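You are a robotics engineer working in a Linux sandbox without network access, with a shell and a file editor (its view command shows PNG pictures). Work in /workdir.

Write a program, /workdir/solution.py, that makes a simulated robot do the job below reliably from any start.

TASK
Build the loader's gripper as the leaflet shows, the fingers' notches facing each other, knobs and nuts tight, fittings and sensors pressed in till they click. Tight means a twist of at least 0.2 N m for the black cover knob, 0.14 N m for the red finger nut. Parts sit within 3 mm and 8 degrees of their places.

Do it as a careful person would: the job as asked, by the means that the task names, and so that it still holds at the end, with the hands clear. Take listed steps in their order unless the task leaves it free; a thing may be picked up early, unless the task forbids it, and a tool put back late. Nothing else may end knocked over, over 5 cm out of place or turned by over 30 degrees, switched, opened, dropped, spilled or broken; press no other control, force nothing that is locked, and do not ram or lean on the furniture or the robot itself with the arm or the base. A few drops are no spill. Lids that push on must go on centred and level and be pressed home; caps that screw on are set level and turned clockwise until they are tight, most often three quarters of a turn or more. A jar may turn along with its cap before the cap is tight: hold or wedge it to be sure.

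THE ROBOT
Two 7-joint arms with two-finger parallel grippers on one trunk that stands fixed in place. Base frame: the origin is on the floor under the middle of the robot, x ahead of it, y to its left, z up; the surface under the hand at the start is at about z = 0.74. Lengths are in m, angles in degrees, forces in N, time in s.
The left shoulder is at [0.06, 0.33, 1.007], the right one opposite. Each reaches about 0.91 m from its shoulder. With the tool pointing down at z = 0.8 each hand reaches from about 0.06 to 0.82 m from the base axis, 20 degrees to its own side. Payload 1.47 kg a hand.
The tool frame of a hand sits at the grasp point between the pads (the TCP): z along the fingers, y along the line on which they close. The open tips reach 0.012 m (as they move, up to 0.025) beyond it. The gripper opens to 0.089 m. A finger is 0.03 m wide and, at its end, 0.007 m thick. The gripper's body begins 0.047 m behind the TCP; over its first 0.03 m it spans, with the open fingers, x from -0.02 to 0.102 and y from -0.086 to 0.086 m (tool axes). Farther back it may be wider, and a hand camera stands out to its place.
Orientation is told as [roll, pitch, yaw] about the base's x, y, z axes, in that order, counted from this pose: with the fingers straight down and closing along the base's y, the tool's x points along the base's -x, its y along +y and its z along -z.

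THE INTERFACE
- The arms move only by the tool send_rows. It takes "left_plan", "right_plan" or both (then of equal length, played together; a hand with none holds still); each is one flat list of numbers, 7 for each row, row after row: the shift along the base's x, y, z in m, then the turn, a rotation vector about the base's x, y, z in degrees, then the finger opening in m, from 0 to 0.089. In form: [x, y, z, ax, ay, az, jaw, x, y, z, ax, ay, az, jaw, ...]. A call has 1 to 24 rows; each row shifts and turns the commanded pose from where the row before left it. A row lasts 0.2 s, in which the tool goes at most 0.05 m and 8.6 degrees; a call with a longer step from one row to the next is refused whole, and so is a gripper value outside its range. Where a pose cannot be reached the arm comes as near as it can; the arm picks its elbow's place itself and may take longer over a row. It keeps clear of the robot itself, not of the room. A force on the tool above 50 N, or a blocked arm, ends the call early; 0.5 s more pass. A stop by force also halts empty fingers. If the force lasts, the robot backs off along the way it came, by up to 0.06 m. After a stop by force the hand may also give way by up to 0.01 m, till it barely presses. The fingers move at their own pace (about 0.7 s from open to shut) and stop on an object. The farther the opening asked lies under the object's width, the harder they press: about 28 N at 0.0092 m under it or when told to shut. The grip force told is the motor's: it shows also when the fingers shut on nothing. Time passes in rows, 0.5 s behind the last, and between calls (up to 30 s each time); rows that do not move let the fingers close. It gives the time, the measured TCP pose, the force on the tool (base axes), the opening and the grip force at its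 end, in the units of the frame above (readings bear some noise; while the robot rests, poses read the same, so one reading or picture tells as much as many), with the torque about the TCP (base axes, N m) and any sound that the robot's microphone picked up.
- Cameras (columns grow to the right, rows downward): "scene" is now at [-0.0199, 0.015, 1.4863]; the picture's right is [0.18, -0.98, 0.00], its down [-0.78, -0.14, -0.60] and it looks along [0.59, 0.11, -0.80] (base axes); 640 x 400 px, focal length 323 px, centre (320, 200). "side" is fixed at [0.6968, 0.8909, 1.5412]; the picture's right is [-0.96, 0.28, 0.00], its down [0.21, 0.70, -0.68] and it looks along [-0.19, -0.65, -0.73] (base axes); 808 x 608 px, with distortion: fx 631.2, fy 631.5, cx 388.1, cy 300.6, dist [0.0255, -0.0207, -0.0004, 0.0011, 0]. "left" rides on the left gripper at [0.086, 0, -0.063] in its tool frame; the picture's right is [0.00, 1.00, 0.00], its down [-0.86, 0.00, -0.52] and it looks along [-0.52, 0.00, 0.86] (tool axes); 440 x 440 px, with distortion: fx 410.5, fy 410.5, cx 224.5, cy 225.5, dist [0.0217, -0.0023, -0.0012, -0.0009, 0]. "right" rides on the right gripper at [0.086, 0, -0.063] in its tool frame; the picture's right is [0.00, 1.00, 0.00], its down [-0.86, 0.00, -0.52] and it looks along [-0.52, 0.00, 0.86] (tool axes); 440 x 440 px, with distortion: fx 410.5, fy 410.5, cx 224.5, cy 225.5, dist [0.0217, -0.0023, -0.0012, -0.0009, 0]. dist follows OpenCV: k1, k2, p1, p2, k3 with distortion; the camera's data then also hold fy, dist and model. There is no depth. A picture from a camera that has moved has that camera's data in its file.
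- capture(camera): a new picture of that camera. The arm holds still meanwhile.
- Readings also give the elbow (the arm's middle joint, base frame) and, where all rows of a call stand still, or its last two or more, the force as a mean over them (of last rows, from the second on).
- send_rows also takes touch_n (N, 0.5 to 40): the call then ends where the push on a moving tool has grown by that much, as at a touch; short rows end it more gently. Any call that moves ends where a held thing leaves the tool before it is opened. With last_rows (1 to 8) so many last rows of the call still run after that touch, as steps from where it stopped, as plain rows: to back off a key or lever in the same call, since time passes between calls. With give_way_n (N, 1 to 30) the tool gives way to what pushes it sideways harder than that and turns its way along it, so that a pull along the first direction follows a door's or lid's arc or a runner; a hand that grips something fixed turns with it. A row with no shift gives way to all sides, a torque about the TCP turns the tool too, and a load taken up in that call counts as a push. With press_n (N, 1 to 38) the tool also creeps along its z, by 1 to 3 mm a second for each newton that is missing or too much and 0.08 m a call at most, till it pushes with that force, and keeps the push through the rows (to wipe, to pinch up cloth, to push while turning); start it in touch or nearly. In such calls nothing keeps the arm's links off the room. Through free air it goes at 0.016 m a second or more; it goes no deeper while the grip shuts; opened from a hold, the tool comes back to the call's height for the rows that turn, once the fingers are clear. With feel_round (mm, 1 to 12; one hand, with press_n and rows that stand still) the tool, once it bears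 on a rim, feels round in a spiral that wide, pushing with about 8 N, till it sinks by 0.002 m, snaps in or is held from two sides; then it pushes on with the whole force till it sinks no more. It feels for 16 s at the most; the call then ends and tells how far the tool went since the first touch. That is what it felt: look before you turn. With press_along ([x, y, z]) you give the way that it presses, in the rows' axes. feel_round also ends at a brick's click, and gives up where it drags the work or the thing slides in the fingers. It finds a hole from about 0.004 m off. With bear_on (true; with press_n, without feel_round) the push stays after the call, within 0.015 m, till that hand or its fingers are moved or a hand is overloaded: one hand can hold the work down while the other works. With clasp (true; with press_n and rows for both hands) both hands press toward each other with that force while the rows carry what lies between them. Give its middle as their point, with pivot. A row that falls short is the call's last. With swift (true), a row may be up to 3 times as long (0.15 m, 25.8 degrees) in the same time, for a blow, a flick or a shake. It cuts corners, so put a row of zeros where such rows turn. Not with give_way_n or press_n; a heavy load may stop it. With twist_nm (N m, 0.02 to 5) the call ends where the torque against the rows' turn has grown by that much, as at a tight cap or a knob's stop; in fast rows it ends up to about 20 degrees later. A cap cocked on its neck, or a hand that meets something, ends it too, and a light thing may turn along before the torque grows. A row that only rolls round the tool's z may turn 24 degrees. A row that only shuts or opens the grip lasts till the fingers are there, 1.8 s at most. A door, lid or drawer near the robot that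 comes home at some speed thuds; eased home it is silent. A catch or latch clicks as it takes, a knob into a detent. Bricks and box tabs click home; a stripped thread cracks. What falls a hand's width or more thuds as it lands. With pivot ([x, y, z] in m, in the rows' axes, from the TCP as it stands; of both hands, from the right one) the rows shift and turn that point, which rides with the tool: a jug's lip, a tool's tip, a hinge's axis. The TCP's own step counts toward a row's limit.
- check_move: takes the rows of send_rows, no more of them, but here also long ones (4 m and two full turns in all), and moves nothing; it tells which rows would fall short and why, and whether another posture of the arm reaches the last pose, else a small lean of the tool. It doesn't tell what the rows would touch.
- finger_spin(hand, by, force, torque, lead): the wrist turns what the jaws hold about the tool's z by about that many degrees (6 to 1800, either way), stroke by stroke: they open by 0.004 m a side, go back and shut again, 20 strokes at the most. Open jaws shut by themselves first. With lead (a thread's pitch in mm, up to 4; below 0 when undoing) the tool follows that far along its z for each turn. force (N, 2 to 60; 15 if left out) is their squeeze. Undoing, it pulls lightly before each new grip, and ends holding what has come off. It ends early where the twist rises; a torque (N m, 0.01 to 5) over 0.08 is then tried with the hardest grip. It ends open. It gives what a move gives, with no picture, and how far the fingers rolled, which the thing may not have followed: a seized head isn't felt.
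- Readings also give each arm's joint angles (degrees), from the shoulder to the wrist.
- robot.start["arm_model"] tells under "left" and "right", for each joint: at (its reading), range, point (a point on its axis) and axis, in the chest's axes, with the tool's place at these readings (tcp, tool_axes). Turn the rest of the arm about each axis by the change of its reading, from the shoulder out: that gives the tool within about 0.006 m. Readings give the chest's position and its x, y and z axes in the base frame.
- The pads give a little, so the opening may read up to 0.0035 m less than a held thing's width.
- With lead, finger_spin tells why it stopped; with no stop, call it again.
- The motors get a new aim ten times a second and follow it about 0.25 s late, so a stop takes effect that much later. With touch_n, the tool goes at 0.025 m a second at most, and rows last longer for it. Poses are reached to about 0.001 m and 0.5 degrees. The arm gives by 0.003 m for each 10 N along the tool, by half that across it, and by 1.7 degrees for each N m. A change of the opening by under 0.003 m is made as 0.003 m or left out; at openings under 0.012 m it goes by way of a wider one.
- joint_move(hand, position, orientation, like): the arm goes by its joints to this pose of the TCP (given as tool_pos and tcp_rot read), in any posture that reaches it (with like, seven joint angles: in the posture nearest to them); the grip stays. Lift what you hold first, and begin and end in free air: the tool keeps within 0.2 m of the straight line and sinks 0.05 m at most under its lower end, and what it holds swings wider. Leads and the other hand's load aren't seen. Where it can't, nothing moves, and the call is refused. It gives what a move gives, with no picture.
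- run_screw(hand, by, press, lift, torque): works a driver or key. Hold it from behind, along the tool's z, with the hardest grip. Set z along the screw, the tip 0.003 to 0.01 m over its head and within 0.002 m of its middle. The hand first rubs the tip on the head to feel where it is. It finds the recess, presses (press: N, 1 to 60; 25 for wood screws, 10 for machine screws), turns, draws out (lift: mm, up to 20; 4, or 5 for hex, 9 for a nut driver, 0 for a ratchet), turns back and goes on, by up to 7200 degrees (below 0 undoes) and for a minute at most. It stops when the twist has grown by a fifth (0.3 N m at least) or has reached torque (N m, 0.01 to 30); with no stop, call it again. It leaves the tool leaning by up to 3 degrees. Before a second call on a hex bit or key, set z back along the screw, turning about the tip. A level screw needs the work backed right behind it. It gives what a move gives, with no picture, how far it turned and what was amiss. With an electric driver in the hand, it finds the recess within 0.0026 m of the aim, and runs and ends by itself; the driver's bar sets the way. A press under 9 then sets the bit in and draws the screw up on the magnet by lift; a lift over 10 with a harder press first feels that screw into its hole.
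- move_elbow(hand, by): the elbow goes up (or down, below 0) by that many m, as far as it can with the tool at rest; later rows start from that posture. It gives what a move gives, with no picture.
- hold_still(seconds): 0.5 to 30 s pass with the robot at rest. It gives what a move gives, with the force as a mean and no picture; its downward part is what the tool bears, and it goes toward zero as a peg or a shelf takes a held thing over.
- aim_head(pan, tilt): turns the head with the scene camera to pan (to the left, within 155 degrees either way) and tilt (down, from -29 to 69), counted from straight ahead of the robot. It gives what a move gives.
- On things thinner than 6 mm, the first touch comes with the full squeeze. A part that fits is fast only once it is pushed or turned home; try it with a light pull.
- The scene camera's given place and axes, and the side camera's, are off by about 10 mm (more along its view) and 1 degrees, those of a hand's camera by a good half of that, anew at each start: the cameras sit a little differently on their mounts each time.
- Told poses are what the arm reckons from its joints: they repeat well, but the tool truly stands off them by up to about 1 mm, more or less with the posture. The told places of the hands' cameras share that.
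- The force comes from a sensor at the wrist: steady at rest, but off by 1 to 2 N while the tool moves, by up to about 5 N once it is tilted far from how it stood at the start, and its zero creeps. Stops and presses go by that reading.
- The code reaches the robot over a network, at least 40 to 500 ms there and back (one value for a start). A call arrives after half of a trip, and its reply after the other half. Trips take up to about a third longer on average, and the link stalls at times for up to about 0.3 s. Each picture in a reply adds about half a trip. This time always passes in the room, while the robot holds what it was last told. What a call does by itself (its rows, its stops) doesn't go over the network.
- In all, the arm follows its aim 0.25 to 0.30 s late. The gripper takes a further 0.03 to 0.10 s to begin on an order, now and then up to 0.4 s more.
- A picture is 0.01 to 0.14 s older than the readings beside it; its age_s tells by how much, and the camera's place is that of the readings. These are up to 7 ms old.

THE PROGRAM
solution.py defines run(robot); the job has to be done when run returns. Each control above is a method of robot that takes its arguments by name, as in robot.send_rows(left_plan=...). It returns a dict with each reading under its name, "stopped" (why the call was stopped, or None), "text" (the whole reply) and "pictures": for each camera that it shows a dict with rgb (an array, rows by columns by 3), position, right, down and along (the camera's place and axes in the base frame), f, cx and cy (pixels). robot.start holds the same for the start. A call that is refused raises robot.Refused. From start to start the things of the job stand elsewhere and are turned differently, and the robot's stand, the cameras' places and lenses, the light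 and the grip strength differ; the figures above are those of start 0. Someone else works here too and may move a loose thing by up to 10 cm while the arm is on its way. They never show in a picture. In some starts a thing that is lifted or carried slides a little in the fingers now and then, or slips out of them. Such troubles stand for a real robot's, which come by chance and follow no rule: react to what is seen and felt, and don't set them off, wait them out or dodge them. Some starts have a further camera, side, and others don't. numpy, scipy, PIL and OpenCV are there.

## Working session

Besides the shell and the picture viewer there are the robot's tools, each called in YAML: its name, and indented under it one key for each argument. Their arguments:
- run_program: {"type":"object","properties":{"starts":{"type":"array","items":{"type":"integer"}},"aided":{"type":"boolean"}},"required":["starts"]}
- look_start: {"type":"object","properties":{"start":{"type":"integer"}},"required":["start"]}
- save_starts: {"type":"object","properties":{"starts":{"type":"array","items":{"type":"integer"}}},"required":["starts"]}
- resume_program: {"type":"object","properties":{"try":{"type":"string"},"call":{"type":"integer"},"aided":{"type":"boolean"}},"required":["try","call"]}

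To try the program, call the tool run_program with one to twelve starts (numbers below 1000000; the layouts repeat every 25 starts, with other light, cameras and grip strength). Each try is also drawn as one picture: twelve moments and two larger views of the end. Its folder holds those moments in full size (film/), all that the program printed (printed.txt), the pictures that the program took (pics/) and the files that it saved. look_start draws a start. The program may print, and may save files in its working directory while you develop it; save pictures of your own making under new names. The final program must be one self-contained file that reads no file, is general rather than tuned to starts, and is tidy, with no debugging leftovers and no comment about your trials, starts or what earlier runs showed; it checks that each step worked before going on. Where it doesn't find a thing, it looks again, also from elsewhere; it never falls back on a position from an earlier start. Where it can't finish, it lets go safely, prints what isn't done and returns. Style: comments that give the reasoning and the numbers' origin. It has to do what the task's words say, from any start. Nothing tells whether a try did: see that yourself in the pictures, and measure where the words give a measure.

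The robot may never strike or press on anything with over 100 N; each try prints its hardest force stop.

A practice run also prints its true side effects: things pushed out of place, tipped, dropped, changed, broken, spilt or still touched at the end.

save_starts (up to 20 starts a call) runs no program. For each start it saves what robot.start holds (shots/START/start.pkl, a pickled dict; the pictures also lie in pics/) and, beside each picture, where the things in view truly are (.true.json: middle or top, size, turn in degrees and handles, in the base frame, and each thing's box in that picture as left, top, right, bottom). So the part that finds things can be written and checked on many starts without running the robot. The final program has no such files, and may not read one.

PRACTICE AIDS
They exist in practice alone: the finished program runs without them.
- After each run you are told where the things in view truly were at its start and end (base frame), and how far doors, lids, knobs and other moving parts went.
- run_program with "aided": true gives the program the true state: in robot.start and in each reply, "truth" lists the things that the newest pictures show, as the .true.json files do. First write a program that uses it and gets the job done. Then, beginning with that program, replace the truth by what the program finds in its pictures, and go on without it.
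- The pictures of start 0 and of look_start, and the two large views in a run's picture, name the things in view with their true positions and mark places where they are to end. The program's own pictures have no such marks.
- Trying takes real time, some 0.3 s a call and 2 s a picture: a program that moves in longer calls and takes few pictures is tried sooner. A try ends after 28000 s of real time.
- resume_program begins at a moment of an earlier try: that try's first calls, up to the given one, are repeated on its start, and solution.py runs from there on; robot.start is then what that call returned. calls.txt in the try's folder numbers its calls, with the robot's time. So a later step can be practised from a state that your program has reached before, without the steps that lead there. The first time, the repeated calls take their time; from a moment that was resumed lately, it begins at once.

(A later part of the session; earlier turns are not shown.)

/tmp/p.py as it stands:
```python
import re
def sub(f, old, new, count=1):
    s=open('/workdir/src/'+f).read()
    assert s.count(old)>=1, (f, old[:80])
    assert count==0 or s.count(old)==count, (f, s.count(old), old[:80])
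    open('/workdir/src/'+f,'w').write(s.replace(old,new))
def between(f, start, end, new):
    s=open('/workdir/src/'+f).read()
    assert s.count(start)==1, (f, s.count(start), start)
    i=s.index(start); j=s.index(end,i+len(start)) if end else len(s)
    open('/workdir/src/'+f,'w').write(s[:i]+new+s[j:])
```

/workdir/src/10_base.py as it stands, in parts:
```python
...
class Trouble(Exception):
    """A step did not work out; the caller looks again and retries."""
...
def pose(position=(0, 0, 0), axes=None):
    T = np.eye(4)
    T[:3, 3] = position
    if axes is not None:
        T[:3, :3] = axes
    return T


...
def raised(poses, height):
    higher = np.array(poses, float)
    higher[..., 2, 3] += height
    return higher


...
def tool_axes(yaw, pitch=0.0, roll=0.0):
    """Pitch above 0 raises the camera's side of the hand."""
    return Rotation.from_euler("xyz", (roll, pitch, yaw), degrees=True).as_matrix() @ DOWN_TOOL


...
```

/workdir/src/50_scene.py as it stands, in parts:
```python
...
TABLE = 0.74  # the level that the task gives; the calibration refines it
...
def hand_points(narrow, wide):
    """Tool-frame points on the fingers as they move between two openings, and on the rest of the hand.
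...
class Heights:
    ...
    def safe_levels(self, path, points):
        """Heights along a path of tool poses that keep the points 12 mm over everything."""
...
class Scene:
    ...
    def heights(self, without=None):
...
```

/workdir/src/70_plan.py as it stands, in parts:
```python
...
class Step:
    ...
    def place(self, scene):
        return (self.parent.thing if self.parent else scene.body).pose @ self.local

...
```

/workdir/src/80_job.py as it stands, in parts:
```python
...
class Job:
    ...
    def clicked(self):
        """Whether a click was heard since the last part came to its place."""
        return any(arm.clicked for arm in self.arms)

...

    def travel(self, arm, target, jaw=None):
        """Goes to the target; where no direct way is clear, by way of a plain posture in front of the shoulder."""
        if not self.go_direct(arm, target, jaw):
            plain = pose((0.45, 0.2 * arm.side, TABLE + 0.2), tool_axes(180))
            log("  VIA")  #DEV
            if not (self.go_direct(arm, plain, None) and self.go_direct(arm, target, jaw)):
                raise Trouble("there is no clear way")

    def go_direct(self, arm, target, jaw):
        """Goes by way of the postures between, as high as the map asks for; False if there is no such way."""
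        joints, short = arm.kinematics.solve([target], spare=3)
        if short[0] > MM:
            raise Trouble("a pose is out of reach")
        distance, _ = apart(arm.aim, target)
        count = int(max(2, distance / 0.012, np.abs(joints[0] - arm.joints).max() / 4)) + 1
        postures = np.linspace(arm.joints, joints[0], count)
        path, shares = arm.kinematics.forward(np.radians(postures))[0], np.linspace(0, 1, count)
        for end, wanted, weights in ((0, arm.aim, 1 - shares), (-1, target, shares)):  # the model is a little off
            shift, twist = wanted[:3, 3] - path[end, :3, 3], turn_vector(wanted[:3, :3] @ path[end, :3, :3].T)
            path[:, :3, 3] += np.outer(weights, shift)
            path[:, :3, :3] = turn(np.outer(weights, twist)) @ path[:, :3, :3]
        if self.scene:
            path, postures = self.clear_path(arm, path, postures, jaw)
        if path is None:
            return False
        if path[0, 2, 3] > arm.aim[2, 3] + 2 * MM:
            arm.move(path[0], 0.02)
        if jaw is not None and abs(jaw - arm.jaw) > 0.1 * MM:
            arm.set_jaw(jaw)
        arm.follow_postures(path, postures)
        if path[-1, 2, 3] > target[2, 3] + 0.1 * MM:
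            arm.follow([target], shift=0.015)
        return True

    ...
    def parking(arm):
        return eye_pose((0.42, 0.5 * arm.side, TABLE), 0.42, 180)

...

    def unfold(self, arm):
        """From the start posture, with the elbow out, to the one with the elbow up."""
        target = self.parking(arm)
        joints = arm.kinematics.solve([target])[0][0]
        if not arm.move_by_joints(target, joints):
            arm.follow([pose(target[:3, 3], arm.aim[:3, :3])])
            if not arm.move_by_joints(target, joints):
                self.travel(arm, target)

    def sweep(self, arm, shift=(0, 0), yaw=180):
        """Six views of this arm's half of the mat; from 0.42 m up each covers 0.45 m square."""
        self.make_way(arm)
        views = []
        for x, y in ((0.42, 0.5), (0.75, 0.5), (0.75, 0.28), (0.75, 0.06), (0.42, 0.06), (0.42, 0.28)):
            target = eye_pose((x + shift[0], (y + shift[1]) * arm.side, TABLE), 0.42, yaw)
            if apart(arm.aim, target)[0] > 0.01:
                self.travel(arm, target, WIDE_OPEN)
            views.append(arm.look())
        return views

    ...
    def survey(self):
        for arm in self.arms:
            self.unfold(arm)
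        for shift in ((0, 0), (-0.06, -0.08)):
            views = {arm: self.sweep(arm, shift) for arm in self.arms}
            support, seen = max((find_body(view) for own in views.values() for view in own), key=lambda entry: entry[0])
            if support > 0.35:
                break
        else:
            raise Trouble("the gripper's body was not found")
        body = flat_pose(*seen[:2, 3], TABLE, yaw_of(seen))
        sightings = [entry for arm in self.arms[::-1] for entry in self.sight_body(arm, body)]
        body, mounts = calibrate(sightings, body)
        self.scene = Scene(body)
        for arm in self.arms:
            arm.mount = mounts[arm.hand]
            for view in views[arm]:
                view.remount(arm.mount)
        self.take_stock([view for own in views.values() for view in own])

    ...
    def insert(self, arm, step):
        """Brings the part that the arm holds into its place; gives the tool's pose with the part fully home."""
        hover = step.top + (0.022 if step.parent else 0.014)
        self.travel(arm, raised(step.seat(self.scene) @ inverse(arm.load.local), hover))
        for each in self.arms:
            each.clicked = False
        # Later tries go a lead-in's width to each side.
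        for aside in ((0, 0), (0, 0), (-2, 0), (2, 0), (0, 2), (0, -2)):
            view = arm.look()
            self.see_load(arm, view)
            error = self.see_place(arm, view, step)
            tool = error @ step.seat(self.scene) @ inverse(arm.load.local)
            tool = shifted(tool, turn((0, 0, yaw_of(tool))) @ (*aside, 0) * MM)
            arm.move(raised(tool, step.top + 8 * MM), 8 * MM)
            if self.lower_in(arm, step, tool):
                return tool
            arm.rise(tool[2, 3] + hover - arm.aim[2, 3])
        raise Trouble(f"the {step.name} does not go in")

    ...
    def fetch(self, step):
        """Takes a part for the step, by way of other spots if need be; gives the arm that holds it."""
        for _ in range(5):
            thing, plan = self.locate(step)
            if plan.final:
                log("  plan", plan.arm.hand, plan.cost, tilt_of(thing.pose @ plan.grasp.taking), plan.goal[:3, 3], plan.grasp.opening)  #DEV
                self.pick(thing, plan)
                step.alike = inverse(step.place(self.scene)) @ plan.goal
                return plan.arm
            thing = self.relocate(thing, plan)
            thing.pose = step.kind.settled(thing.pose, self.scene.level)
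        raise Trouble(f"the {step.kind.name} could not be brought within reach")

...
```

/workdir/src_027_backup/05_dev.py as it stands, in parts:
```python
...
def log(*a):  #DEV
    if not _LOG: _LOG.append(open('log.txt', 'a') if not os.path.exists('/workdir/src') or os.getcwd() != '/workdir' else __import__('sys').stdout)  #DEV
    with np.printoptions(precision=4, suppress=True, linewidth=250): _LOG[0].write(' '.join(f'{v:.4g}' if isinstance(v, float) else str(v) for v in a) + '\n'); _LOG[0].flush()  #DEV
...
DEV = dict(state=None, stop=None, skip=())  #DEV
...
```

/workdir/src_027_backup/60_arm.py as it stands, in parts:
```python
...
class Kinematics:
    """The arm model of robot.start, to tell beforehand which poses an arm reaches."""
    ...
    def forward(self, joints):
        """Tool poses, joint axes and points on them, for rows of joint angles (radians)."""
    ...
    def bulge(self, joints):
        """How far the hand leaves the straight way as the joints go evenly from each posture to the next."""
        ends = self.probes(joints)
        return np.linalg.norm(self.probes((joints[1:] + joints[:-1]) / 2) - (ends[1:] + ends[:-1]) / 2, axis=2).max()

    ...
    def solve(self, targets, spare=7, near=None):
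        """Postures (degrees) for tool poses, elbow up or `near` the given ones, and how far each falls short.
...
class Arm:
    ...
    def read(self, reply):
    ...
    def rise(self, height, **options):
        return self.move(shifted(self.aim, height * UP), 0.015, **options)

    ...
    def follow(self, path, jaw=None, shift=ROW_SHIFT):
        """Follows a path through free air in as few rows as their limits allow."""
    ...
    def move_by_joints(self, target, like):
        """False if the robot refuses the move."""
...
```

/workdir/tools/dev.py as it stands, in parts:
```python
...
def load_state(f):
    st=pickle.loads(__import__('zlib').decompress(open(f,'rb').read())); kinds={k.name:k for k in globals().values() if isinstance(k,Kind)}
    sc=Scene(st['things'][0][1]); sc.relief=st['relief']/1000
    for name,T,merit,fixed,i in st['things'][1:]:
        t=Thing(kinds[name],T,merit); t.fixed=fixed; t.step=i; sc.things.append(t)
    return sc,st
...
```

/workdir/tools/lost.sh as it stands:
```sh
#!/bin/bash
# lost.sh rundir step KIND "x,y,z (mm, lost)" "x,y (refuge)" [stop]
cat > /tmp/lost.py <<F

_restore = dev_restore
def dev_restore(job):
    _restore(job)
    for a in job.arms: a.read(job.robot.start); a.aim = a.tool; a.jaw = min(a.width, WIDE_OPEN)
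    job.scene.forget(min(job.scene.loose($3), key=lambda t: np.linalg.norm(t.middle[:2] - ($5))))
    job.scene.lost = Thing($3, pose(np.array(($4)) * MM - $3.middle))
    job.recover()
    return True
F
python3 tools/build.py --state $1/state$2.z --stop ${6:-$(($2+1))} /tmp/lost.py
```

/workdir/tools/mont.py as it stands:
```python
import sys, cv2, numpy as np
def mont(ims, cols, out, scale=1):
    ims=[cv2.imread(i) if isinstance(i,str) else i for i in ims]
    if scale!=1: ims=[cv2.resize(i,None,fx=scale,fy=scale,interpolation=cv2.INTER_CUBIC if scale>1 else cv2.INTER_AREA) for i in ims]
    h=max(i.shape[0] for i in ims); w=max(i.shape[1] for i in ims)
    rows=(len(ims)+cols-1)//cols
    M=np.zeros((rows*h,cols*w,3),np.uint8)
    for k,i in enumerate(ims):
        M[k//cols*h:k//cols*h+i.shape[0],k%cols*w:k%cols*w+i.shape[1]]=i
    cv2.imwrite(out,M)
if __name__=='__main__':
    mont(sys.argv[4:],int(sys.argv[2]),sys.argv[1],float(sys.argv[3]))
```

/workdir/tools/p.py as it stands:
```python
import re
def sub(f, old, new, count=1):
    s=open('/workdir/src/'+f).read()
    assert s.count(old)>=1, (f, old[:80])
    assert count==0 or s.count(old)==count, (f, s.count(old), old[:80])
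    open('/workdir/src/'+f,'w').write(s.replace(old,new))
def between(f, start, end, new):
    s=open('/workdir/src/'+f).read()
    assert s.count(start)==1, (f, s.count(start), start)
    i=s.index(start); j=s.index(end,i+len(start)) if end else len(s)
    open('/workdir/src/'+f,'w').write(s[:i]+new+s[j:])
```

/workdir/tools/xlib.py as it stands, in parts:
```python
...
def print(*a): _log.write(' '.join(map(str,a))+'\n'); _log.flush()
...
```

```bash
cd /workdir && awk '/STEP 14/{f=1} f' runs/030_start132/log.txt | cut -c1-230 | grep -n -i "inject\|heard\|pressed\|slip\|hunt\|STEP\|sits" | head -40
```

```text
1:STEP 14 left sensor at #1478 call 1477 real 2642
35:INJECT sensor 30 31 [569.83    29.5277 826.7318]
38:TROUBLE the sensor slipped out of the fingers 
40:SLIP sensor [0.5503 0.0331 0.8463] [ 0.3529 -0.2431  0.7485]
65:  HUNT sensor 0.14 merit 0.9877 [570.1476  29.8674 781.0717] from [569.8576  29.7881 826.9664] tipped 88.34 [1524, 1528, 1531] [0.811  0.7817 0.8077]
78:  HUNT sensor 0.025 merit 1.008 [570.2535  29.6615 780.7456] from [570.1476  29.8674 781.0717] tipped 88.13 [1535, 1537, 1539] [0.7479 0.7223 0.7644]
83:    sits left sensor 0.7514 [-0.7843  0.3509  0.7642] [0.3389 0.8725 0.0075]
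88:    pressed True 1.078 [0.3 0.3 1.9]
92:    sits left sensor 0.7241 [-0.5003  0.2561  0.7886] [ 0.4351 -0.1319  0.007 ]
93:STEP 15 right sensor at #1548 call 1547 real 2762
231:    sits right sensor 0.7204 [ 0.6374 -0.1997  1.3269] [-0.1999 -1.3985  0.0082]
239:    #1672 t=3233.4 r 4  [ 570.9 -129.3  825.5] [-0.1, 0.1, -164.9] e [ 1.1  0.6 10.8] F [-7.2 -2.8 19.1] Mz -0.01 w 0 [ 22  25   0 109   0  46   6] heard: snap
240:    pressed True 0.7999 [-7.2 -2.8 19.1]
244:    sits right sensor 0.7903 [-0.4373 -0.1244 -0.4456] [-0.4865  0.4176  0.0018]
```

```bash
cd /workdir && cat tools/dev.py | head -80; cat src/50_scene.py | sed -n 1,140p
```

```text
import glob, json, sys, os, pickle, time
for _f in sorted(glob.glob('/workdir/src/*.py')): exec(compile(''.join('\n' if l.rstrip().endswith('#FINAL') else l for l in open(_f)),_f,'exec'),globals())
sys.path.insert(0,'/workdir/tools')
from mont import mont
np.set_printoptions(precision=3,suppress=True,linewidth=200)
def loadpic(p):
    d=json.load(open(p[:-4]+'.json')); d['rgb']=cv2.imread(p)[:,:,::-1].copy(); return d
def draw(view,items,k=2,crop=None):
    im=cv2.resize(view.rgb[:,:,::-1],None,fx=k,fy=k,interpolation=cv2.INTER_CUBIC); al=[]
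    for shape,T,*o in items:
        px=visible_edges(view,shape,T,*o)[2]; al.append(px)
        for u in px: cv2.circle(im,tuple(np.round(((u+.5)*k-.5)*8).astype(int)),6,(255,0,255),-1,cv2.LINE_AA,3)
    if crop:
        c=((np.concatenate(al).min(0)+np.concatenate(al).max(0))/2*k).astype(int)
        im=cv2.getRectSubPix(im,(crop,crop),(float(c[0]),float(c[1])))
    return im
def measure(views,make,dims,T,free=(0,1,5),fixed=(),mount=None,reaches=(8,6,4,3,2,1.5,1.5,1.5),intr=False,others=(),quiet=False):
    """joint fit of dims, pose and (optionally) the mount"""
    names=[k for k in dims if k not in fixed]; dims=dict(dims); counts=[]; oc=Shape.count
    def build(d,rec):
        it=iter(counts)
        if rec: counts.clear()
        def cnt(self,l):
            if rec: counts.append(oc(self,l)); return counts[-1]
            return next(it)
        Shape.count=cnt; s=make(type('D',(),d)); Shape.count=oc; return s
    for reach in reaches:
        s0=build(dims,1); ds=[build({**dims,k:dims[k]+.01},0) for k in names]; Js=[];rs=[];ws=[]
        for v in views:
            if mount is not None: v.pose=v.told@mount
            seen,P,px,n=visible_edges(v,s0,T,others); off,w=find_edges(v,px,n,reach); eye=apply(inverse(T),v.eye); cols=[]
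            for s in ds: cols.append(v.project(apply(T,s.edges(eye)[0][seen])))
            for i in free: cols.append(v.project(apply(nudged(T,np.eye(6)[i]*.01),P)))
            if mount is not None:
                for i in range(6): cols.append(v.project(apply(T,P),nudged(v.pose,np.eye(6)[i]*.01)))
                if intr: cols.append(px+(px-v.centre)*1e-4)
            Js.append(np.array([((c-px)*n).sum(1)*100 for c in cols]).T); rs.append(off); ws.append(w)
        J=np.concatenate(Js);r=np.concatenate(rs);w0=np.concatenate(ws); x=np.zeros(J.shape[1])
        for it in range(8):
            w=w0/(1+((r-J@x)/(reach*.3))**2); x=np.linalg.solve(J.T@(J*w[:,None])+.3*np.eye(len(x)),J.T@(w*r))
        for k,d in zip(names,x): dims[k]+=d
        six=np.zeros(6); six[list(free)]=x[len(names):len(names)+len(free)]; T=nudged(T,six)
        if mount is not None:
            mount=nudged(mount,x[len(names)+len(free):][:6])
            if intr:
                for v in views: v.focal=v.focal*(1+x[-1]*.01)
    if not quiet:
        print({k:round(float(v),2) for k,v in dims.items()}); print('pose',T[:3,3]*1000,round(yaw_of(T),2),'rms',np.sqrt((w*(r-J@x)**2).sum()/w.sum()).round(2))
        if mount is not None: print('mount',mount[:3,3]*1000,turn_vector(mount[:3,:3]),views[0].focal)
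    return dims,T,mount,build(dims,1)
def fingers_open(v):
    m=np.zeros((440,440),np.uint8); cv2.fillPoly(m,[np.array([[0,295],[45,295],[75,380],[60,440],[0,440]]),np.array([[440,295],[400,295],[368,380],[385,440],[440,440]])],1); v.blocked=m>0; return v
def run_views(d,nums=None):
    out=[]; f=open(d+'/views.pkl','rb'); recs=[]
    while True:
        try: recs.append(pickle.load(f))
        except EOFError: break
    files=sorted([p for p in glob.glob(d+'/pics/*.png') if ('_left' in p or '_right' in p) and '/000_' not in p],key=lambda p:int(os.path.basename(p).split('_')[0]))
    for r,p in zip(recs,files[len(files)-len(recs):] if len(files)>len(recs) else files):
        if nums is not None and r['n'] not in nums: continue
        v=View(loadpic(p),r['mount'],r['tool'],r['width']); v.rec=r; v.file=p; v.number=r['n']; out.append(v)
    return out
PAL=dict(mat=(0,90,0),grey=(128,128,128),light=(255,255,255),dark=(60,0,60),wood=(60,110,150),red=(0,0,255),orange=(0,128,255),brass=(0,255,255),blue=(255,80,0))
def labels(m):
    im=np.zeros(m['mat'].shape+(3,),np.uint8)
    for k,c in PAL.items(): im[m[k]]=c
    return im
def load_state(f):
    st=pickle.loads(__import__('zlib').decompress(open(f,'rb').read())); kinds={k.name:k for k in globals().values() if isinstance(k,Kind)}
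    sc=Scene(st['things'][0][1]); sc.relief=st['relief']/1000
    for name,T,merit,fixed,i in st['things'][1:]:
        t=Thing(kinds[name],T,merit); t.fixed=fixed; t.step=i; sc.things.append(t)
    return sc,st
NAMES={'brass pinion':'pinion','slotted cover':'cover','rack slide':'rack','blue riser block':'riser','notched finger':'notched finger','black cover knob':'knob','red finger nut':'nut','brass air fitting':'fitting','orange jaw sensor':'sensor'}
KINDS={k.name:k for k in list(globals().values()) if isinstance(k,Kind)}
def run_fits(d):
    f=open(d+'/fits.pkl','rb'); out={}
    while True:
        try: n,k,T=pickle.load(f); out.setdefault(n,[]).append((KINDS[k],T))
        except EOFError: return out


# --------------------------------------------------------------------------
# What is where, and what room there is for the hand
# --------------------------------------------------------------------------

TABLE = 0.74  # the level that the task gives; the calibration refines it
MAP_CORNER, MAP_SIZE, CELL = np.array([0.1, -0.9]), (720, 1200), 1.5 * MM
COARSE = 3  # cells of the map to one cell of the relief
RELIEF_LEVELS = np.array([0, 10, 20, 30, 45, 60, 80, 100, 125, 150, 180, 210, 240, 270]) * MM
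TALLEST = 0.29  # the leaflet, an A3 sheet that leans back
ILL_FAME = 8  # a cost that outweighs the usual drawbacks of a grasp


def box_points(box, step):
    """Points on the faces of a box."""
    spans = [np.linspace(a, b, int(abs(b - a) / step) + 2) for a, b in np.transpose(box)]
    grid = np.stack(np.meshgrid(*spans, indexing="ij"), -1)
    faces = np.ones(grid.shape[:3], bool)
    faces[1:-1, 1:-1, 1:-1] = False
    return grid[faces]


@functools.cache
def hand_points(narrow, wide):
    """Tool-frame points on the fingers as they move between two openings, and on the rest of the hand.

    The boxes (mm) enclose the hand as pictures of it show it.
    """
    fingers = [box_points(box, 3.5 * MM) for width in {narrow, wide} for box in finger_boxes(width)]
    tip, knuckle = tip_reach(narrow) / MM, wide / MM / 2 + 50
    boxes = [((-16, -knuckle, tip - 95), (16, knuckle, tip - 58)),
             ((-24, -52, -75), (24, 52, -44)), ((-38, -52, -155), (38, 52, -72)),  # the gripper's body
             ((-57, -18, -120), (-33, 18, -80)),  # its plug
             ((30, -15, -100), (110, 15, -55)),  # the camera on its bracket
             ((-50, -50, -290), (50, 50, -160))]  # the wrist
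    return np.concatenate(fingers), np.concatenate([box_points(np.array(box) * MM, 14 * MM) for box in boxes])


def cells_of(points):
    index = ((points[..., :2] - MAP_CORNER) / CELL).astype(int)
    return np.clip(index[..., 0], 0, MAP_SIZE[0] - 1), np.clip(index[..., 1], 0, MAP_SIZE[1] - 1)


class Heights:
    """A height map, widened by three margins: for fingertips, for the hand, and for travel."""

    def __init__(self, heights, floor):
        self.exact = cv2.morphologyEx(heights, cv2.MORPH_CLOSE, np.ones((3, 3), np.uint8))  # fills gaps in the skins
        self.tight, self.loose, wide = (cv2.dilate(self.exact, disc(n)) for n in (1, 6, 12))
        self.wide = np.maximum(wide, np.float32(floor))

    @staticmethod
    def gaps(heights, poses, points):
        """For each pose, how far the points stay above the map."""
        poses, gaps = np.asarray(poses, np.float32), [np.zeros(0)]
        for first in range(0, len(poses), 500):
            placed = apply_each(poses[first:first + 500], points.astype(np.float32))
            gaps.append((placed[..., 2] - heights[cells_of(placed)]).min(1))
        return np.concatenate(gaps)

    def safe_levels(self, path, points):
        """Heights along a path of tool poses that keep the points 12 mm over everything."""
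        moves = np.linalg.norm(np.diff(path[:, :2, 3], axis=0), axis=1)
        swings = 0.1 * np.linalg.norm(np.diff(path[:, :3, 0], axis=0), axis=1)  # of the camera, 0.1 m out
        run = np.cumsum(np.r_[0, moves + swings])
        # The ends may lie close beside something tall, which the arm then need not rise over.
        at_ends = np.minimum(run, run[-1] - run) < 0.03
        gaps = self.gaps(self.wide, path, points)
        gaps[at_ends] = np.maximum(gaps[at_ends], self.gaps(self.tight, path[at_ends], points) - 0.05)
        needed = path[:, 2, 3] + 0.012 - gaps
        needed[[0, -1]] = np.maximum(needed, path[:, 2, 3])[[0, -1]]
        # One rise and one descent; the arm cuts corners, so neither is steeper than 45 degrees.
        levels = np.minimum(np.maximum.accumulate(needed), np.maximum.accumulate(needed[::-1])[::-1])
        return (levels - np.abs(run[:, None] - run)).max(1)

    def crowding(self, tools, narrow, wide):
        """0 where the hand has room, 1 where the fingers come near something, infinite where it collides."""
        fingers, rest = hand_points(narrow, wide)
        fits = (self.gaps(self.tight, tools, fingers) > 0.5 * MM) & (self.gaps(self.loose, tools, rest) > 4 * MM)
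        return np.where(fits, self.gaps(self.loose, tools, fingers) < 0, np.inf)

    def room(self, level):
        """A map of the distance to the nearest thing that stands on the mat."""
        return cv2.distanceTransform((self.tight < level + MM).astype(np.uint8), cv2.DIST_L2, 5) * CELL


class Thing:
    def __init__(self, kind, pose, merit=1.0, fixed=False, tumbled=False):
        self.kind, self.pose, self.merit = kind, pose, merit
        self.fixed = fixed  # part of the bench or of the assembly
        self.tumbled = tumbled  # not in its usual rest on the mat
        self.shape = kind.tumbled_shape if tumbled else kind.shape

    @property
    def middle(self):
        return apply(self.pose, self.kind.middle)

    @property
    def round(self):
        """Whether it looks the same in any yaw."""
        return self.kind.rests[0].period == 0 and abs(self.pose[2, 2]) > 0.99

    def same_as(self, other):
        return self.kind is other.kind and np.linalg.norm(other.middle - self.middle) < 0.8 * self.kind.radius

    def whole_in(self, view):
        return view.shows(view.project(apply(self.pose, self.kind.skin))).mean() > 0.9


class Scene:
    """Known things, and a relief of whatever else hides the mat."""

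    def __init__(self, body):
        self.body = Thing(BODY, body, fixed=True)
        self.level = body[2, 3]
        self.things = [self.body]
        self.lost = None  # a part that is out of hand, as a Thing at the pose last known
        self.misses = []  # tool poses at which a grasp has failed
        index = np.indices((MAP_SIZE[0] // COARSE, MAP_SIZE[1] // COARSE)).reshape(2, -1).T
        self.ground = MAP_CORNER + (index + 0.5) * CELL * COARSE
        self.relief = np.full(len(self.ground), TALLEST)

    def loose(self, kind=None):
        return [thing for thing in self.things if not thing.fixed and kind in (None, thing.kind)]

    def forget(self, thing):
        self.things = [other for other in self.things if other is not thing]
        self.lost = None if self.lost is thing else self.lost

    def ill_fame(self, tool):
        """An extra cost for a tool pose like one at which the fingers have failed."""
        return ILL_FAME * sum(np.less(apart(tool, miss), (0.01, 8)).all() for miss in self.misses)

    def solids(self, without=(), error=np.eye(4)):
        return [(thing.kind.shape, error @ thing.pose) for thing in self.things if thing.fixed and thing not in without]

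    def heights(self, without=None):
        relief = self.relief.astype(np.float32).reshape(MAP_SIZE[0] // COARSE, -1)
        relief = cv2.medianBlur(relief, 3)  # scratches and grain are no obstacles
```

```bash
cd /workdir && awk '/STEP 13/{f=1} /STEP 14/{f=0} f' runs/030_start132/log.txt | cut -c1-200 | tail -16;  awk '/STEP 14/{f=1} f' runs/030_start132/log.txt | cut -c1-200 | sed -n 76,93p; grep -c VIA runs/02[5]_start*/log.txt runs/030_start*/log.txt
```

```text
    #1466 t=2842.2 l joints [ 45.  36.  -5.  85. -11.  53. -62.] [577.2 -67.6 869. ] [-10.9, -8.3, 71.3] e [ 0.  -0.1 -0.4] F [ 0.  -0.1  0.5] Mz 0 w 0 [ 44  36  -3  86 -12  52 -62]
    #1467 t=2843.7 l joints [ 40.  40.  -1.  76.  -2.  63. -41.] [572.1 -73.7 870. ] [-2.3, -0.8, 99.4] e [ 0.1  0.4 -0.5] F [ 0.3  0.3 -0.2] Mz 0.01 w 0 [ 39  40   1  76  -3  63 -40]
    #1468 t=2844.9 l joints [ 39.  42.   0.  75.   0.  63. -36.] [570.5 -76.2 858.1] [0.0, 0.1, 105.3] e [0.3 0.1 0.2] F [0.2 0.2 0.4] Mz 0.02 w 0 [ 38  42   1  75   0  63 -36]
    #1469 t=2846.4 l 3  [569.8 -76.2 827.1] [0.1, 0.0, 105.2] e [-0.4  0.1 -0.2] F [0.1 0.1 0.5] Mz 0.01 w 0 [ 38  44   1  76  -1  60 -36]
    #1470 t=2850.4 l 15 {'touch_n': 3} [569.7 -76.1 813.8] [0.1, 0.1, 105.2] e [-0.8  0.3  0.5] F [0.1 0.  0.2] Mz 0.01 w 0 [ 38  45   1  77  -1  58 -36]
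    #1471 t=2852.1 l 4  [570.7 -76.7 813.7] [0.0, 0.1, 105.2] e [ 0.2 -0.3  3.4] F [-1.4  1.5  5. ] Mz 0 w 0 [ 38  45   1  77  -1  58 -36]
    #1472 t=2853.8 l 4  [570.7 -76.7 813.7] [-0.1, 0.2, 105.3] e [ 0.2 -0.3  6.4] F [-2.1  2.5  9. ] Mz 0 w 0 [ 38  45   1  77  -1  58 -36]
    #1473 t=2855.5 l 4  [570.9 -76.8 813.7] [-0.1, 0.1, 105.3] e [ 0.4 -0.4  9.4] F [-4.1  4.3 13.3] Mz 0 w 0 [ 38  45   1  77  -1  58 -36]
    #1474 t=2857.2 l 4  [571.2 -76.9 813.6] [0.0, 0.2, 105.2] e [ 0.7 -0.5 12.3] F [-5.9  4.8 17.3] Mz 0 w 0 [ 38  45   1  77  -1  58 -36]
    #1475 t=2858.9 l 4  [571.7 -77.  813.6] [-0.2, 0.3, 105.3] e [ 1.2 -0.6 15.3] F [-6.2  5.6 21. ] Mz 0 w 0 [ 38  45   1  77  -1  58 -36]
    #1476 t=2860.7 l 4  [571.2 -76.6 812.6] [-0.1, 0.1, 105.3] e [ 0.7 -0.2 17.3] F [-10.2   8.9  25.2] Mz -0.04 w 0 [ 38  45   1  77  -1  58 -36] heard: snap
    pressed True -0.6771 [-10.2   8.9  25.2]
    #1477 t=2862.6 l 5  [569.4 -76.2 843.4] [0.0, 0.1, 105.2] e [-0.8  0.1  0.1] F [-0.1  0.   0. ] Mz 0 w 0 [ 38  43   1  76  -1  61 -36]
    #1478 pic left
    error [-0.4114  0.3151  0.4726] [-0.0233  0.0228 -0.0817] (np.float64(0.6535317888819028), 202)
    sits right fitting 0.8009 [-0.1608  0.0574  0.1139] [-0.0591  0.0285  1.6642]
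    error [-0.3436  0.1877  0.0481] [-0.012  -0.0602 -0.0246] (np.float64(0.6687331952689161), 273)
    error [-0.3943 -0.0978  0.0306] [-0.0457  0.0256  0.0476] (np.float64(0.83604795277865), 330)
  HUNT sensor 0.025 merit 1.008 [570.2535  29.6615 780.7456] from [570.1476  29.8674 781.0717] tipped 88.13 [1535, 1537, 1539] [0.7479 0.7223 0.7644]
    #1540 t=2982.9 l joints [  30.   26.    1.   98.   -1.   55. -117.] [555.4  25.9 870.7] [-0.5, -0.5, 31.5] e [-0.2 -0.   0.2] F [0.4 0.  0.4] Mz 0.02 w 0.0888 [  32   26   -1   98    0   55 -117]
    #1541 t=2986.3 l joints [ 31.  25.  -0. 101.  -0.  49.   1.] [569.4  30.7 871. ] [-0.1, 4.7, 149.9] e [0.4 0.5 0.5] F [-0.4  0.2  0.6] Mz 0 w 0.0888 [ 31  25   0 101   0  49   0]
    #1542 pic left
    error [-0.2622  0.0625  0.0652] [ 0.0048 -0.0934 -0.0314] (np.float64(0.8637136009780033), 214)
    sits left sensor 0.7514 [-0.7843  0.3509  0.7642] [0.3389 0.8725 0.0075]
    #1543 t=2989.2 l 1  [569.2  30.5 871. ] [-0.1, 4.7, 149.8] e [0.2 0.3 0.5] F [-0.6  0.3  0.6] Mz 0.01 w 0 [ 31  25   0 101   0  49   0]
    #1544 t=2990.6 l joints [31. 29.  0. 95.  0. 56.  1.] [570.2  30.1 861.7] [0.0, 0.1, 150.1] e [0.3 0.4 0.9] F [0.  0.1 0.7] Mz 0 w 0 [31 29  0 95  0 56  0]
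    #1545 t=2991.9 l 2  [569.9  30.  838.9] [0.0, 0.1, 150.1] e [0.  0.3 0.2] F [-0.2  0.   0.6] Mz 0 w 0 [31 31  0 96  0 53  0]
    #1546 t=2996.6 l 15 {'touch_n': 3} [569.8  29.5 825.8] [0.0, 0.2, 150.1] e [-0.   0.1  1.1] F [0.3 0.3 1.9] Mz 0 w 0 [31 32  0 97  0 51  0]
    pressed True 1.078 [0.3 0.3 1.9]
    #1547 t=2998.3 l 4  [569.5  30.4 854.9] [0.0, 0.2, 150.1] e [-0.4  0.7  0.2] F [0.3 0.2 0.3] Mz 0.01 w 0 [31 29  0 96  0 54  0]
    #1548 pic left
    error [-0.4441  0.1224  0.2253] [-0.0228 -0.0651 -0.0201] (np.float64(0.8030557139212117), 172)
    sits left sensor 0.7241 [-0.5003  0.2561  0.7886] [ 0.4351 -0.1319  0.007 ]
STEP 15 right sensor at #1548 call 1547 real 2762
runs/025_start100/log.txt:0
runs/025_start101/log.txt:0
runs/025_start103/log.txt:0
runs/025_start104/log.txt:0
runs/025_start105/log.txt:0
runs/025_start106/log.txt:0
runs/025_start108/log.txt:0
runs/025_start109/log.txt:0
runs/025_start77/log.txt:0
runs/025_start82/log.txt:0
runs/025_start98/log.txt:0
runs/025_start99/log.txt:0
runs/030_start123/log.txt:0
runs/030_start124/log.txt:0
runs/030_start125/log.txt:0
runs/030_start126/log.txt:16
runs/030_start127/log.txt:0
runs/030_start128/log.txt:0
runs/030_start129/log.txt:0
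runs/030_start130/log.txt:2
runs/030_start131/log.txt:1
runs/030_start132/log.txt:0
```

```bash
cd /workdir && cat > /tmp/t5.py <<'E'
exec(open('/workdir/tools/dev.py').read())
sc,st=load_state('runs/030_start126/state14.z')
K=Kinematics.__new__(Kinematics); vars(K).update(st['arms'][1]['kin'])
print(np.degrees(K.limits))
class A: pass
a=Arm.__new__(Arm); a.kinematics=K; a.side=-1; a.load=None; a.jaw=0.0047; a.width=0.0053
a.joints=np.array([-84,42,102,149,-26,30,-62.]); a.tool=a.aim=pose((.4153,-.1128,.8913),tool_axes(-76.4,29.6,9.8))
plain = pose((0.45, 0.2 * a.side, TABLE + 0.2), tool_axes(180))
joints, short = K.solve([plain], spare=3); print(joints, short)
count=40
post=np.linspace(a.joints,joints[0],count); path=K.forward(np.radians(post))[0]
print(path[::3,:3,3])
j,s=K.solve(path,0,post); print(s.max(), K.bulge(j)); print(np.abs(j-post).max(0))
h=sc.heights(); pts=np.concatenate(hand_points(0.005,0.005))[::2]
print(h.safe_levels(path,pts))
E
timeout 300 python3 /tmp/t5.py; grep -n -B3 -A6 VIA runs/030_start13[01]/log.txt | cut -c1-220
```

```text
[[-175. -116. -175.   -3. -175.  -95. -175.]
 [ 175.  118.  175.  181.  175.  178.  175.]]
[[ 18.439  -9.346  -0.    131.699  -0.003  57.638  18.455]] [0.]
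[[ 0.417 -0.115  0.892]
 [ 0.403 -0.119  0.851]
 [ 0.391 -0.128  0.817]
 [ 0.383 -0.143  0.791]
 [ 0.379 -0.16   0.773]
 [ 0.38  -0.177  0.765]
 [ 0.386 -0.194  0.765]
 [ 0.395 -0.207  0.773]
 [ 0.407 -0.216  0.789]
 [ 0.42  -0.22   0.812]
 [ 0.431 -0.22   0.84 ]
 [ 0.441 -0.216  0.871]
 [ 0.447 -0.209  0.905]
 [ 0.45  -0.2    0.94 ]]
7.824327484049004e-16 0.00016025674805338945
[0. 0. 0. 0. 0. 0. 0.]
[0.892 0.892 0.892 0.892 0.892 0.892 0.892 0.892 0.892 0.892 0.892 0.892 0.892 0.892 0.892 0.892 0.892 0.892 0.892 0.892 0.892 0.892 0.892 0.892 0.892 0.892 0.892 0.892 0.892 0.892 0.892 0.892 0.892
 0.893 0.902 0.909 0.917 0.925 0.933 0.94 ]
runs/030_start130/log.txt-206-    #102 t=190.7 r 18 {'touch_n': 3} [438.2  85.7 772.4] [0.3, 60.0, -159.4] e [0.2 0.  7.1] F [ 0.2 -0.5  0.3] Mz 0.08 w 0.0219 [ 69  48  -2 127  50 -55  -4] stopped in row 16 (right hand):
runs/030_start130/log.txt-207-    #103 t=191.7 r 1  [438.2  85.7 772.3] [0.4, 60.0, -159.4] e [ 0.   0.  -0.1] F [-0.1 -0.7  0. ] Mz 0.09 w 0.0287 [ 69  48  -2 127  50 -55  -4]
runs/030_start130/log.txt-208-    #104 t=192.9 r 3  [437.8  85.6 812.6] [0.4, 60.0, -159.4] e [-0.4 -0.1  0.2] F [-0.1 -0.4  0. ] Mz 0.04 w 0.0287 [ 70  41  -2 130  53 -53  -8]
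runs/030_start130/log.txt:209:  VIA
runs/030_start130/log.txt-210-    #105 t=194.5 r 1  [437.5  84.8 827.2] [0.4, 60.0, -159.3] e [-0.7 -0.9 -0.8] F [ 0.1 -0.6  0.1] Mz 0.08 w 0.0287 [ 70  38  -2 130  54 -51 -10]
runs/030_start130/log.txt-211-    #106 t=195.8 r joints [ 63.  28.  -4. 130.  46. -30.  -6.] [471.4  88.6 838.4] [-14.0, 46.4, -170.6] e [-0.3  0.5  0.3] F [ 0.3 -0.6  0.4] Mz 0.07 w 0.0287 [ 63  28  -4 130  47 -30  -7]
runs/030_start130/log.txt-212-    #107 t=197.2 r joints [ 42.  19.   2. 130.  29.  -2.   3.] [496.3  44.4 840.8] [-18.5, 27.4, -172.1] e [-0.8  0.1  0.3] F [ 1.  -0.4 -0.4] Mz 0.06 w 0.0287 [ 42  19   3 131  29  -2   3]
runs/030_start130/log.txt-213-    #108 t=198.6 r joints [ 26.   6.  -0. 136.  10.  29.  12.] [ 478.9 -112.4  840.6] [-8.2, 7.3, -174.8] e [ 0.2 -0.1  0.1] F [-0.1 -0.5 -0.2] Mz 0.02 w 0.0287 [ 26   6   0 136  10  29  12]
runs/030_start130/log.txt-214-    #109 t=199.8 r joints [ 22.  -2.  -0. 135.   4.  42.  16.] [ 465.7 -155.2  884.5] [-4.5, 3.5, -177.0] e [-0.6 -0.2  0.4] F [ 0.1 -0.4  0.8] Mz 0.01 w 0.0287 [ 24  -2  -2 135   4  42  16]
runs/030_start130/log.txt-215-    #110 t=200.9 r joints [ 18.  -9.  -0. 132.   0.  58.  18.] [ 449.9 -200.1  940.8] [-0.1, 0.3, 179.8] e [-0.1 -0.1  0.8] F [-0.3  0.3 -0.2] Mz 0 w 0.0287 [ 22 -10  -3 132  -1  57  19]
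--
runs/030_start130/log.txt-1587-    #1145 t=1917.3 r 1  [ 427.1 -446.   768.4] [0.0, 60.0, -175.8] e [ 0.1 -0.   0.6] F [-0.5 -0.9  3.3] Mz -0.03 w 0.0192 [-69  50  21 164 -38 -69 -37]
runs/030_start130/log.txt-1588-    #1146 pic right
runs/030_start130/log.txt-1589-    load fitting 0.5747 [ 0.2926  0.6744 -0.0129] [ 0.0612  0.0103 -0.1658]
runs/030_start130/log.txt:1590:  VIA
runs/030_start130/log.txt-1591-    #1147 t=1918.9 r 2  [ 426.5 -445.8  798.4] [-0.2, 59.8, -176.0] e [-0.5  0.2  0.5] F [-0.8  0.7  0.7] Mz -0.08 w 0.0192 [-71  41  24 167 -39 -66 -32]
runs/030_start130/log.txt-1592-    #1148 t=1920.3 r joints [-67.  19.  26. 163. -47. -37.  -9.] [ 450.  -426.8  803.1] [0.7, 43.7, -167.2] e [-0.1 -0.2 -0.3] F [-0.5  0.3  0.6] Mz -0.03 w 0.0192 [-65  19  25 163 -47 -38 
runs/030_start130/log.txt-1593-    #1149 t=1921.5 r joints [-73.  14.  36. 156. -63. -21.  11.] [ 463.3 -421.6  806.9] [1.0, 34.8, -165.3] e [0.  0.4 0.1] F [-0.6  1.   0.6] Mz -0.09 w 0.0192 [-70  14  33 155 -64 -21  13
runs/030_start130/log.txt-1594-    #1150 t=1922.6 r joints [-82.  16.  47. 153. -71. -14.  20.] [ 467.8 -420.7  807.8] [1.6, 32.1, -164.7] e [-0.2 -0.1  0.1] F [-0.5 -0.1  0.7] Mz 0 w 0.0192 [-81  15  46 152 -72 -14  20]
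runs/030_start130/log.txt-1595-    #1151 t=1923.9 r joints [-95.  19.  67. 153. -54.  -2.   7.] [ 478.1 -417.   809.4] [1.9, 27.2, -164.8] e [ 0.1 -0.   0.2] F [-0.7  0.3  0.6] Mz -0.03 w 0.0192 [-96  19  68 153 -51  -2 
runs/030_start130/log.txt-1596-    #1152 t=1925.5 r joints [-86.  11.  69. 153. -13.   2. -21.] [ 488.1 -410.7  810.5] [3.3, 22.9, -164.9] e [-0.2  0.5  0.3] F [-0.3  0.5  0.7] Mz -0.02 w 0.0192 [-86  11  69 154 -13   2 
--
runs/030_start131/log.txt-1535-      seen sensor [501.8766  11.7262 748.5393] 17.98 0.6306 0.4385
runs/030_start131/log.txt-1536-      seen fitting [409.5061 -22.0465 748.1899] -137.1 0.7954 0.671
runs/030_start131/log.txt-1537-  plan right 8.071 60 [0.571  0.0239 0.758 ] 0.0308
runs/030_start131/log.txt:1538:  VIA
runs/030_start131/log.txt-1539-    #1115 t=1833.4 r joints [ 36.  -3.  -1. 146.  46.  23. -47.] [414.7 -53.7 861.7] [-15.1, 21.7, -141.1] e [0.7 0.4 0.2] F [-1.1 -0.6 -2.2] Mz -0.06 w 0.0888 [ 37  -3  -2 145  46  23 -47]
runs/030_start131/log.txt-1540-    #1116 t=1835.1 r joints [ 23.  -2.   0. 140.  13.  38.  -1.] [ 440.3 -141.1  861.8] [-9.1, 3.5, -166.1] e [0.2 0.2 0.3] F [-1.1 -0.7 -2.2] Mz -0.02 w 0.0888 [ 29  -2  -5 140  13  38  -1
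runs/030_start131/log.txt-1541-    #1117 t=1836.3 r joints [ 20.  -8.  -0. 134.   3.  52.  14.] [ 448.3 -183.5  917.7] [-2.5, 0.5, -176.1] e [0.6 0.7 0.2] F [-0.9 -0.8 -2.1] Mz -0.01 w 0.0888 [ 25  -8  -6 134   2  52  15
runs/030_start131/log.txt-1542-    #1118 t=1837.2 r joints [ 18.  -9.  -0. 132.  -0.  58.  18.] [ 450.5 -199.5  940.4] [0.1, -0.1, 180.0] e [0.5 0.5 0.4] F [-1.  -0.8 -2.2] Mz 0 w 0.0888 [ 18  -9   1 132   0  58  18]
runs/030_start131/log.txt-1543-    #1119 t=1838.5 r 1  [ 450.5 -199.2  940.3] [0.1, -0.1, -180.0] e [0.5 0.8 0.3] F [-0.9 -0.8 -2.3] Mz 0 w 0.0309 [ 18  -9   1 132   0  58  18]
runs/030_start131/log.txt-1544-    #1120 t=1840.4 r joints [ 25.  13.   1. 141.  -1.   6.  12.] [ 503.8 -117.6  800.5] [-3.7, 19.6, -165.9] e [ 0.8  0.4 -0.2] F [-0.9 -0.5 -2.1] Mz -0.01 w 0.0309 [ 24  13   1 141  -2   6
```

```bash
cd /workdir && grep -h -c "joint_move refused" runs/025_start*/log.txt runs/030_start*/log.txt runs/02[1-4]_start*/log.txt | tr '\n' ' '; echo; grep -h "joint_move refused" runs/025_start*/log.txt runs/030_start*/log.txt | cut -c1-330 | head -20
```

```text
0 0 0 0 0 0 0 0 2 0 0 0 0 0 0 0 2 0 0 0 0 0 0 0 9 0 0 0 0 0 0 0 0 0 0 0 0 
joint_move refused left [ 0.3743 -0.2592  0.802 ] [-16.6425  46.255  178.5719] [ 76.3833  57.2907  -0.0264  66.6075 -50.8827  73.1633 105.3538] it found no way there; nothing moved
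joint_move refused left [ 0.3803 -0.269   0.7977] [   0.       60.     -160.9171] [ 80.      64.3799  -1.9662  59.9877 -59.0644  78.7582 123.3202] it found no way there; nothing moved
joint_move refused left [ 0.3743 -0.2591  0.802 ] [-16.6558  46.2441 178.5966] [ 76.401   57.2565  -0.102   66.6437 -50.8116  73.1478 105.3284] it found no way there; nothing moved
joint_move refused left [ 0.3804 -0.2689  0.7977] [  -0.       60.     -160.8763] [ 80.      64.3532  -2.0237  60.0203 -59.0143  78.744  123.3173] it found no way there; nothing moved
```

```bash
cd /workdir && cp -r src src_030_backup && python3 - <<'E'
exec(open('tools/p.py').read())
between('80_job.py','    def travel(self, arm, target, jaw=None):','    def go_direct(','''    def travel(self, arm, target, jaw=None):
        """Goes to the target; where no direct way is clear, by way of a plain posture in front of the shoulder."""
        if self.go_direct(arm, target, jaw):
            return
        plain = pose((0.45, 0.2 * arm.side, TABLE + 0.2), tool_axes(180))
        log("  VIA")  #DEV
        if not self.go_direct(arm, plain, None):
            plain = raised(plain, 0.06)  # a free move by the joints may sink by 0.05 m
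            arm.rise(max(0.0, plain[2, 3] - arm.aim[2, 3]))
            arm.follow([pose(plain[:3, 3], arm.aim[:3, :3])])
            self.unfold(arm, plain)
        if not self.go_direct(arm, target, jaw):
            raise Trouble("there is no clear way")

    @staticmethod
    def unfold(arm, target):
        """High over the mat, goes from an odd posture, like that of the start, to the one with the elbow up.

        Where the robot refuses that move, rows cover the shift first, and then the turn too.
        """
        joints = arm.kinematics.solve([target])[0][0]
        for stop in (pose(target[:3, 3], arm.aim[:3, :3]), target):
            if arm.move_by_joints(target, joints):
                return
            arm.follow([stop])
        arm.move_by_joints(target, joints)

''')
between('80_job.py','''    def unfold(self, arm):
        """From the start''','    def sweep(','')
sub('80_job.py','            self.unfold(arm)\n','            self.unfold(arm, self.parking(arm))\n')
sub('80_job.py','''        for each in self.arms:
            each.clicked = False
        # Later''','        # Later')
sub('80_job.py','''gives the arm that holds it."""
        for _ in range(5):''','''gives the arm that holds it."""
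        for arm in self.arms:
            arm.clicked = False
        for _ in range(5):''')
sub('80_job.py','Whether a click was heard since the last part came to its place.','Whether a click was heard since the last part was fetched.')
E
tools/lost.sh runs/030_start126 14 SENSOR 418,-104,784 0.4866,-0.1052 16; sed -n 1275,1280p runs/030_start126/calls.txt | cut -c1-150; grep -n "^127[5-8]" runs/030_start126/calls.txt | cut -c1-150
```

```text
2626 lines
1275 1987.1 s send_rows
1276 1988.1 s send_rows
1277 1989.0 s joint_move
1278 1990.2 s send_rows
1279 1991.0 s joint_move
1280 1992.5 s joint_move
1275:1275 1987.1 s send_rows
1276:1276 1988.1 s send_rows
1277:1277 1989.0 s joint_move
1278:1278 1990.2 s send_rows
```

resume_program:
  try: "030_start126"
  call: 1276

```text
start 126: the program ran to its end; ended at 2175 s after 128 calls; force stops 0; side effects: none; picture: runs/031_start126/film.png
truly, at the start (base frame, m): brass pinion middle [0.691, -0.054, 0.754], turned 49.0 degrees; slotted cover middle [0.705, 0.227, 0.757], turned -81.0 degrees; rack slide middle [0.435, 0.022, 0.767], turned 13.0 degrees; blue riser block middle [0.776, -0.085, 0.746], turned 70.0 degrees; notched finger middle [0.767, -0.144, 0.747], turned 21.0 degrees; rack slide middle [0.532, 0.254, 0.767], turned -54.0 degrees; blue riser block middle [0.498, -0.064, 0.746], turned 48.0 degrees; notched finger middle [0.564, -0.327, 0.747], turned -159.0 degrees; black cover knob middle [0.391, 0.14, 0.748], turned -133.0 degrees; red finger nut middle [0.442, -0.119, 0.748], turned 84.0 degrees; brass air fitting middle [0.541, -0.244, 0.748], turned -142.0 degrees; orange jaw sensor middle [0.447, -0.292, 0.748], turned 55.0 degrees; black cover knob middle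 [0.692, 0.07, 0.748], turned 96.0 degrees; red finger nut middle [0.699, -0.118, 0.748], turned 154.0 degrees; brass air fitting middle [0.638, -0.306, 0.748], turned 31.0 degrees; orange jaw sensor middle [0.494, -0.12, 0.748], turned 162.0 degrees
truly, at the end (base frame, m): brass pinion middle [0.62, -0.05, 0.79], turned 54.0 degrees; slotted cover middle [0.62, -0.05, 0.791], turned -90.0 degrees; rack slide middle [0.62, -0.065, 0.803], turned -91.0 degrees; blue riser block middle [0.62, -0.102, 0.801], turned 0.0 degrees; notched finger middle [0.621, -0.009, 0.814], turned 91.0 degrees; rack slide middle [0.62, -0.034, 0.803], turned 89.0 degrees; blue riser block middle [0.62, 0.003, 0.801], turned 90.0 degrees; notched finger middle [0.62, -0.09, 0.814], turned -90.0 degrees; black cover knob middle [0.62, 0.048, 0.802], turned -176.0 degrees; red finger nut middle [0.62, -0.102, 0.83], turned 69.0 degrees; brass air fitting middle [0.57, -0.076, 0.774], turned -29.0 degrees; orange jaw sensor middle [0.57, -0.13, 0.78], turned 170.0 degrees; black cover knob middle [0.62, -0.148, 0.802], turned 51.0 degrees; red finger nut middle [0.62, 0.003, 0.83], turned 173.0 degrees; brass air fitting middle [0.57, -0.024, 0.774], turned 79.0 degrees; orange jaw sensor middle [0.57, 0.03, 0.78], turned -157.0 degrees
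The gripper is built.
```

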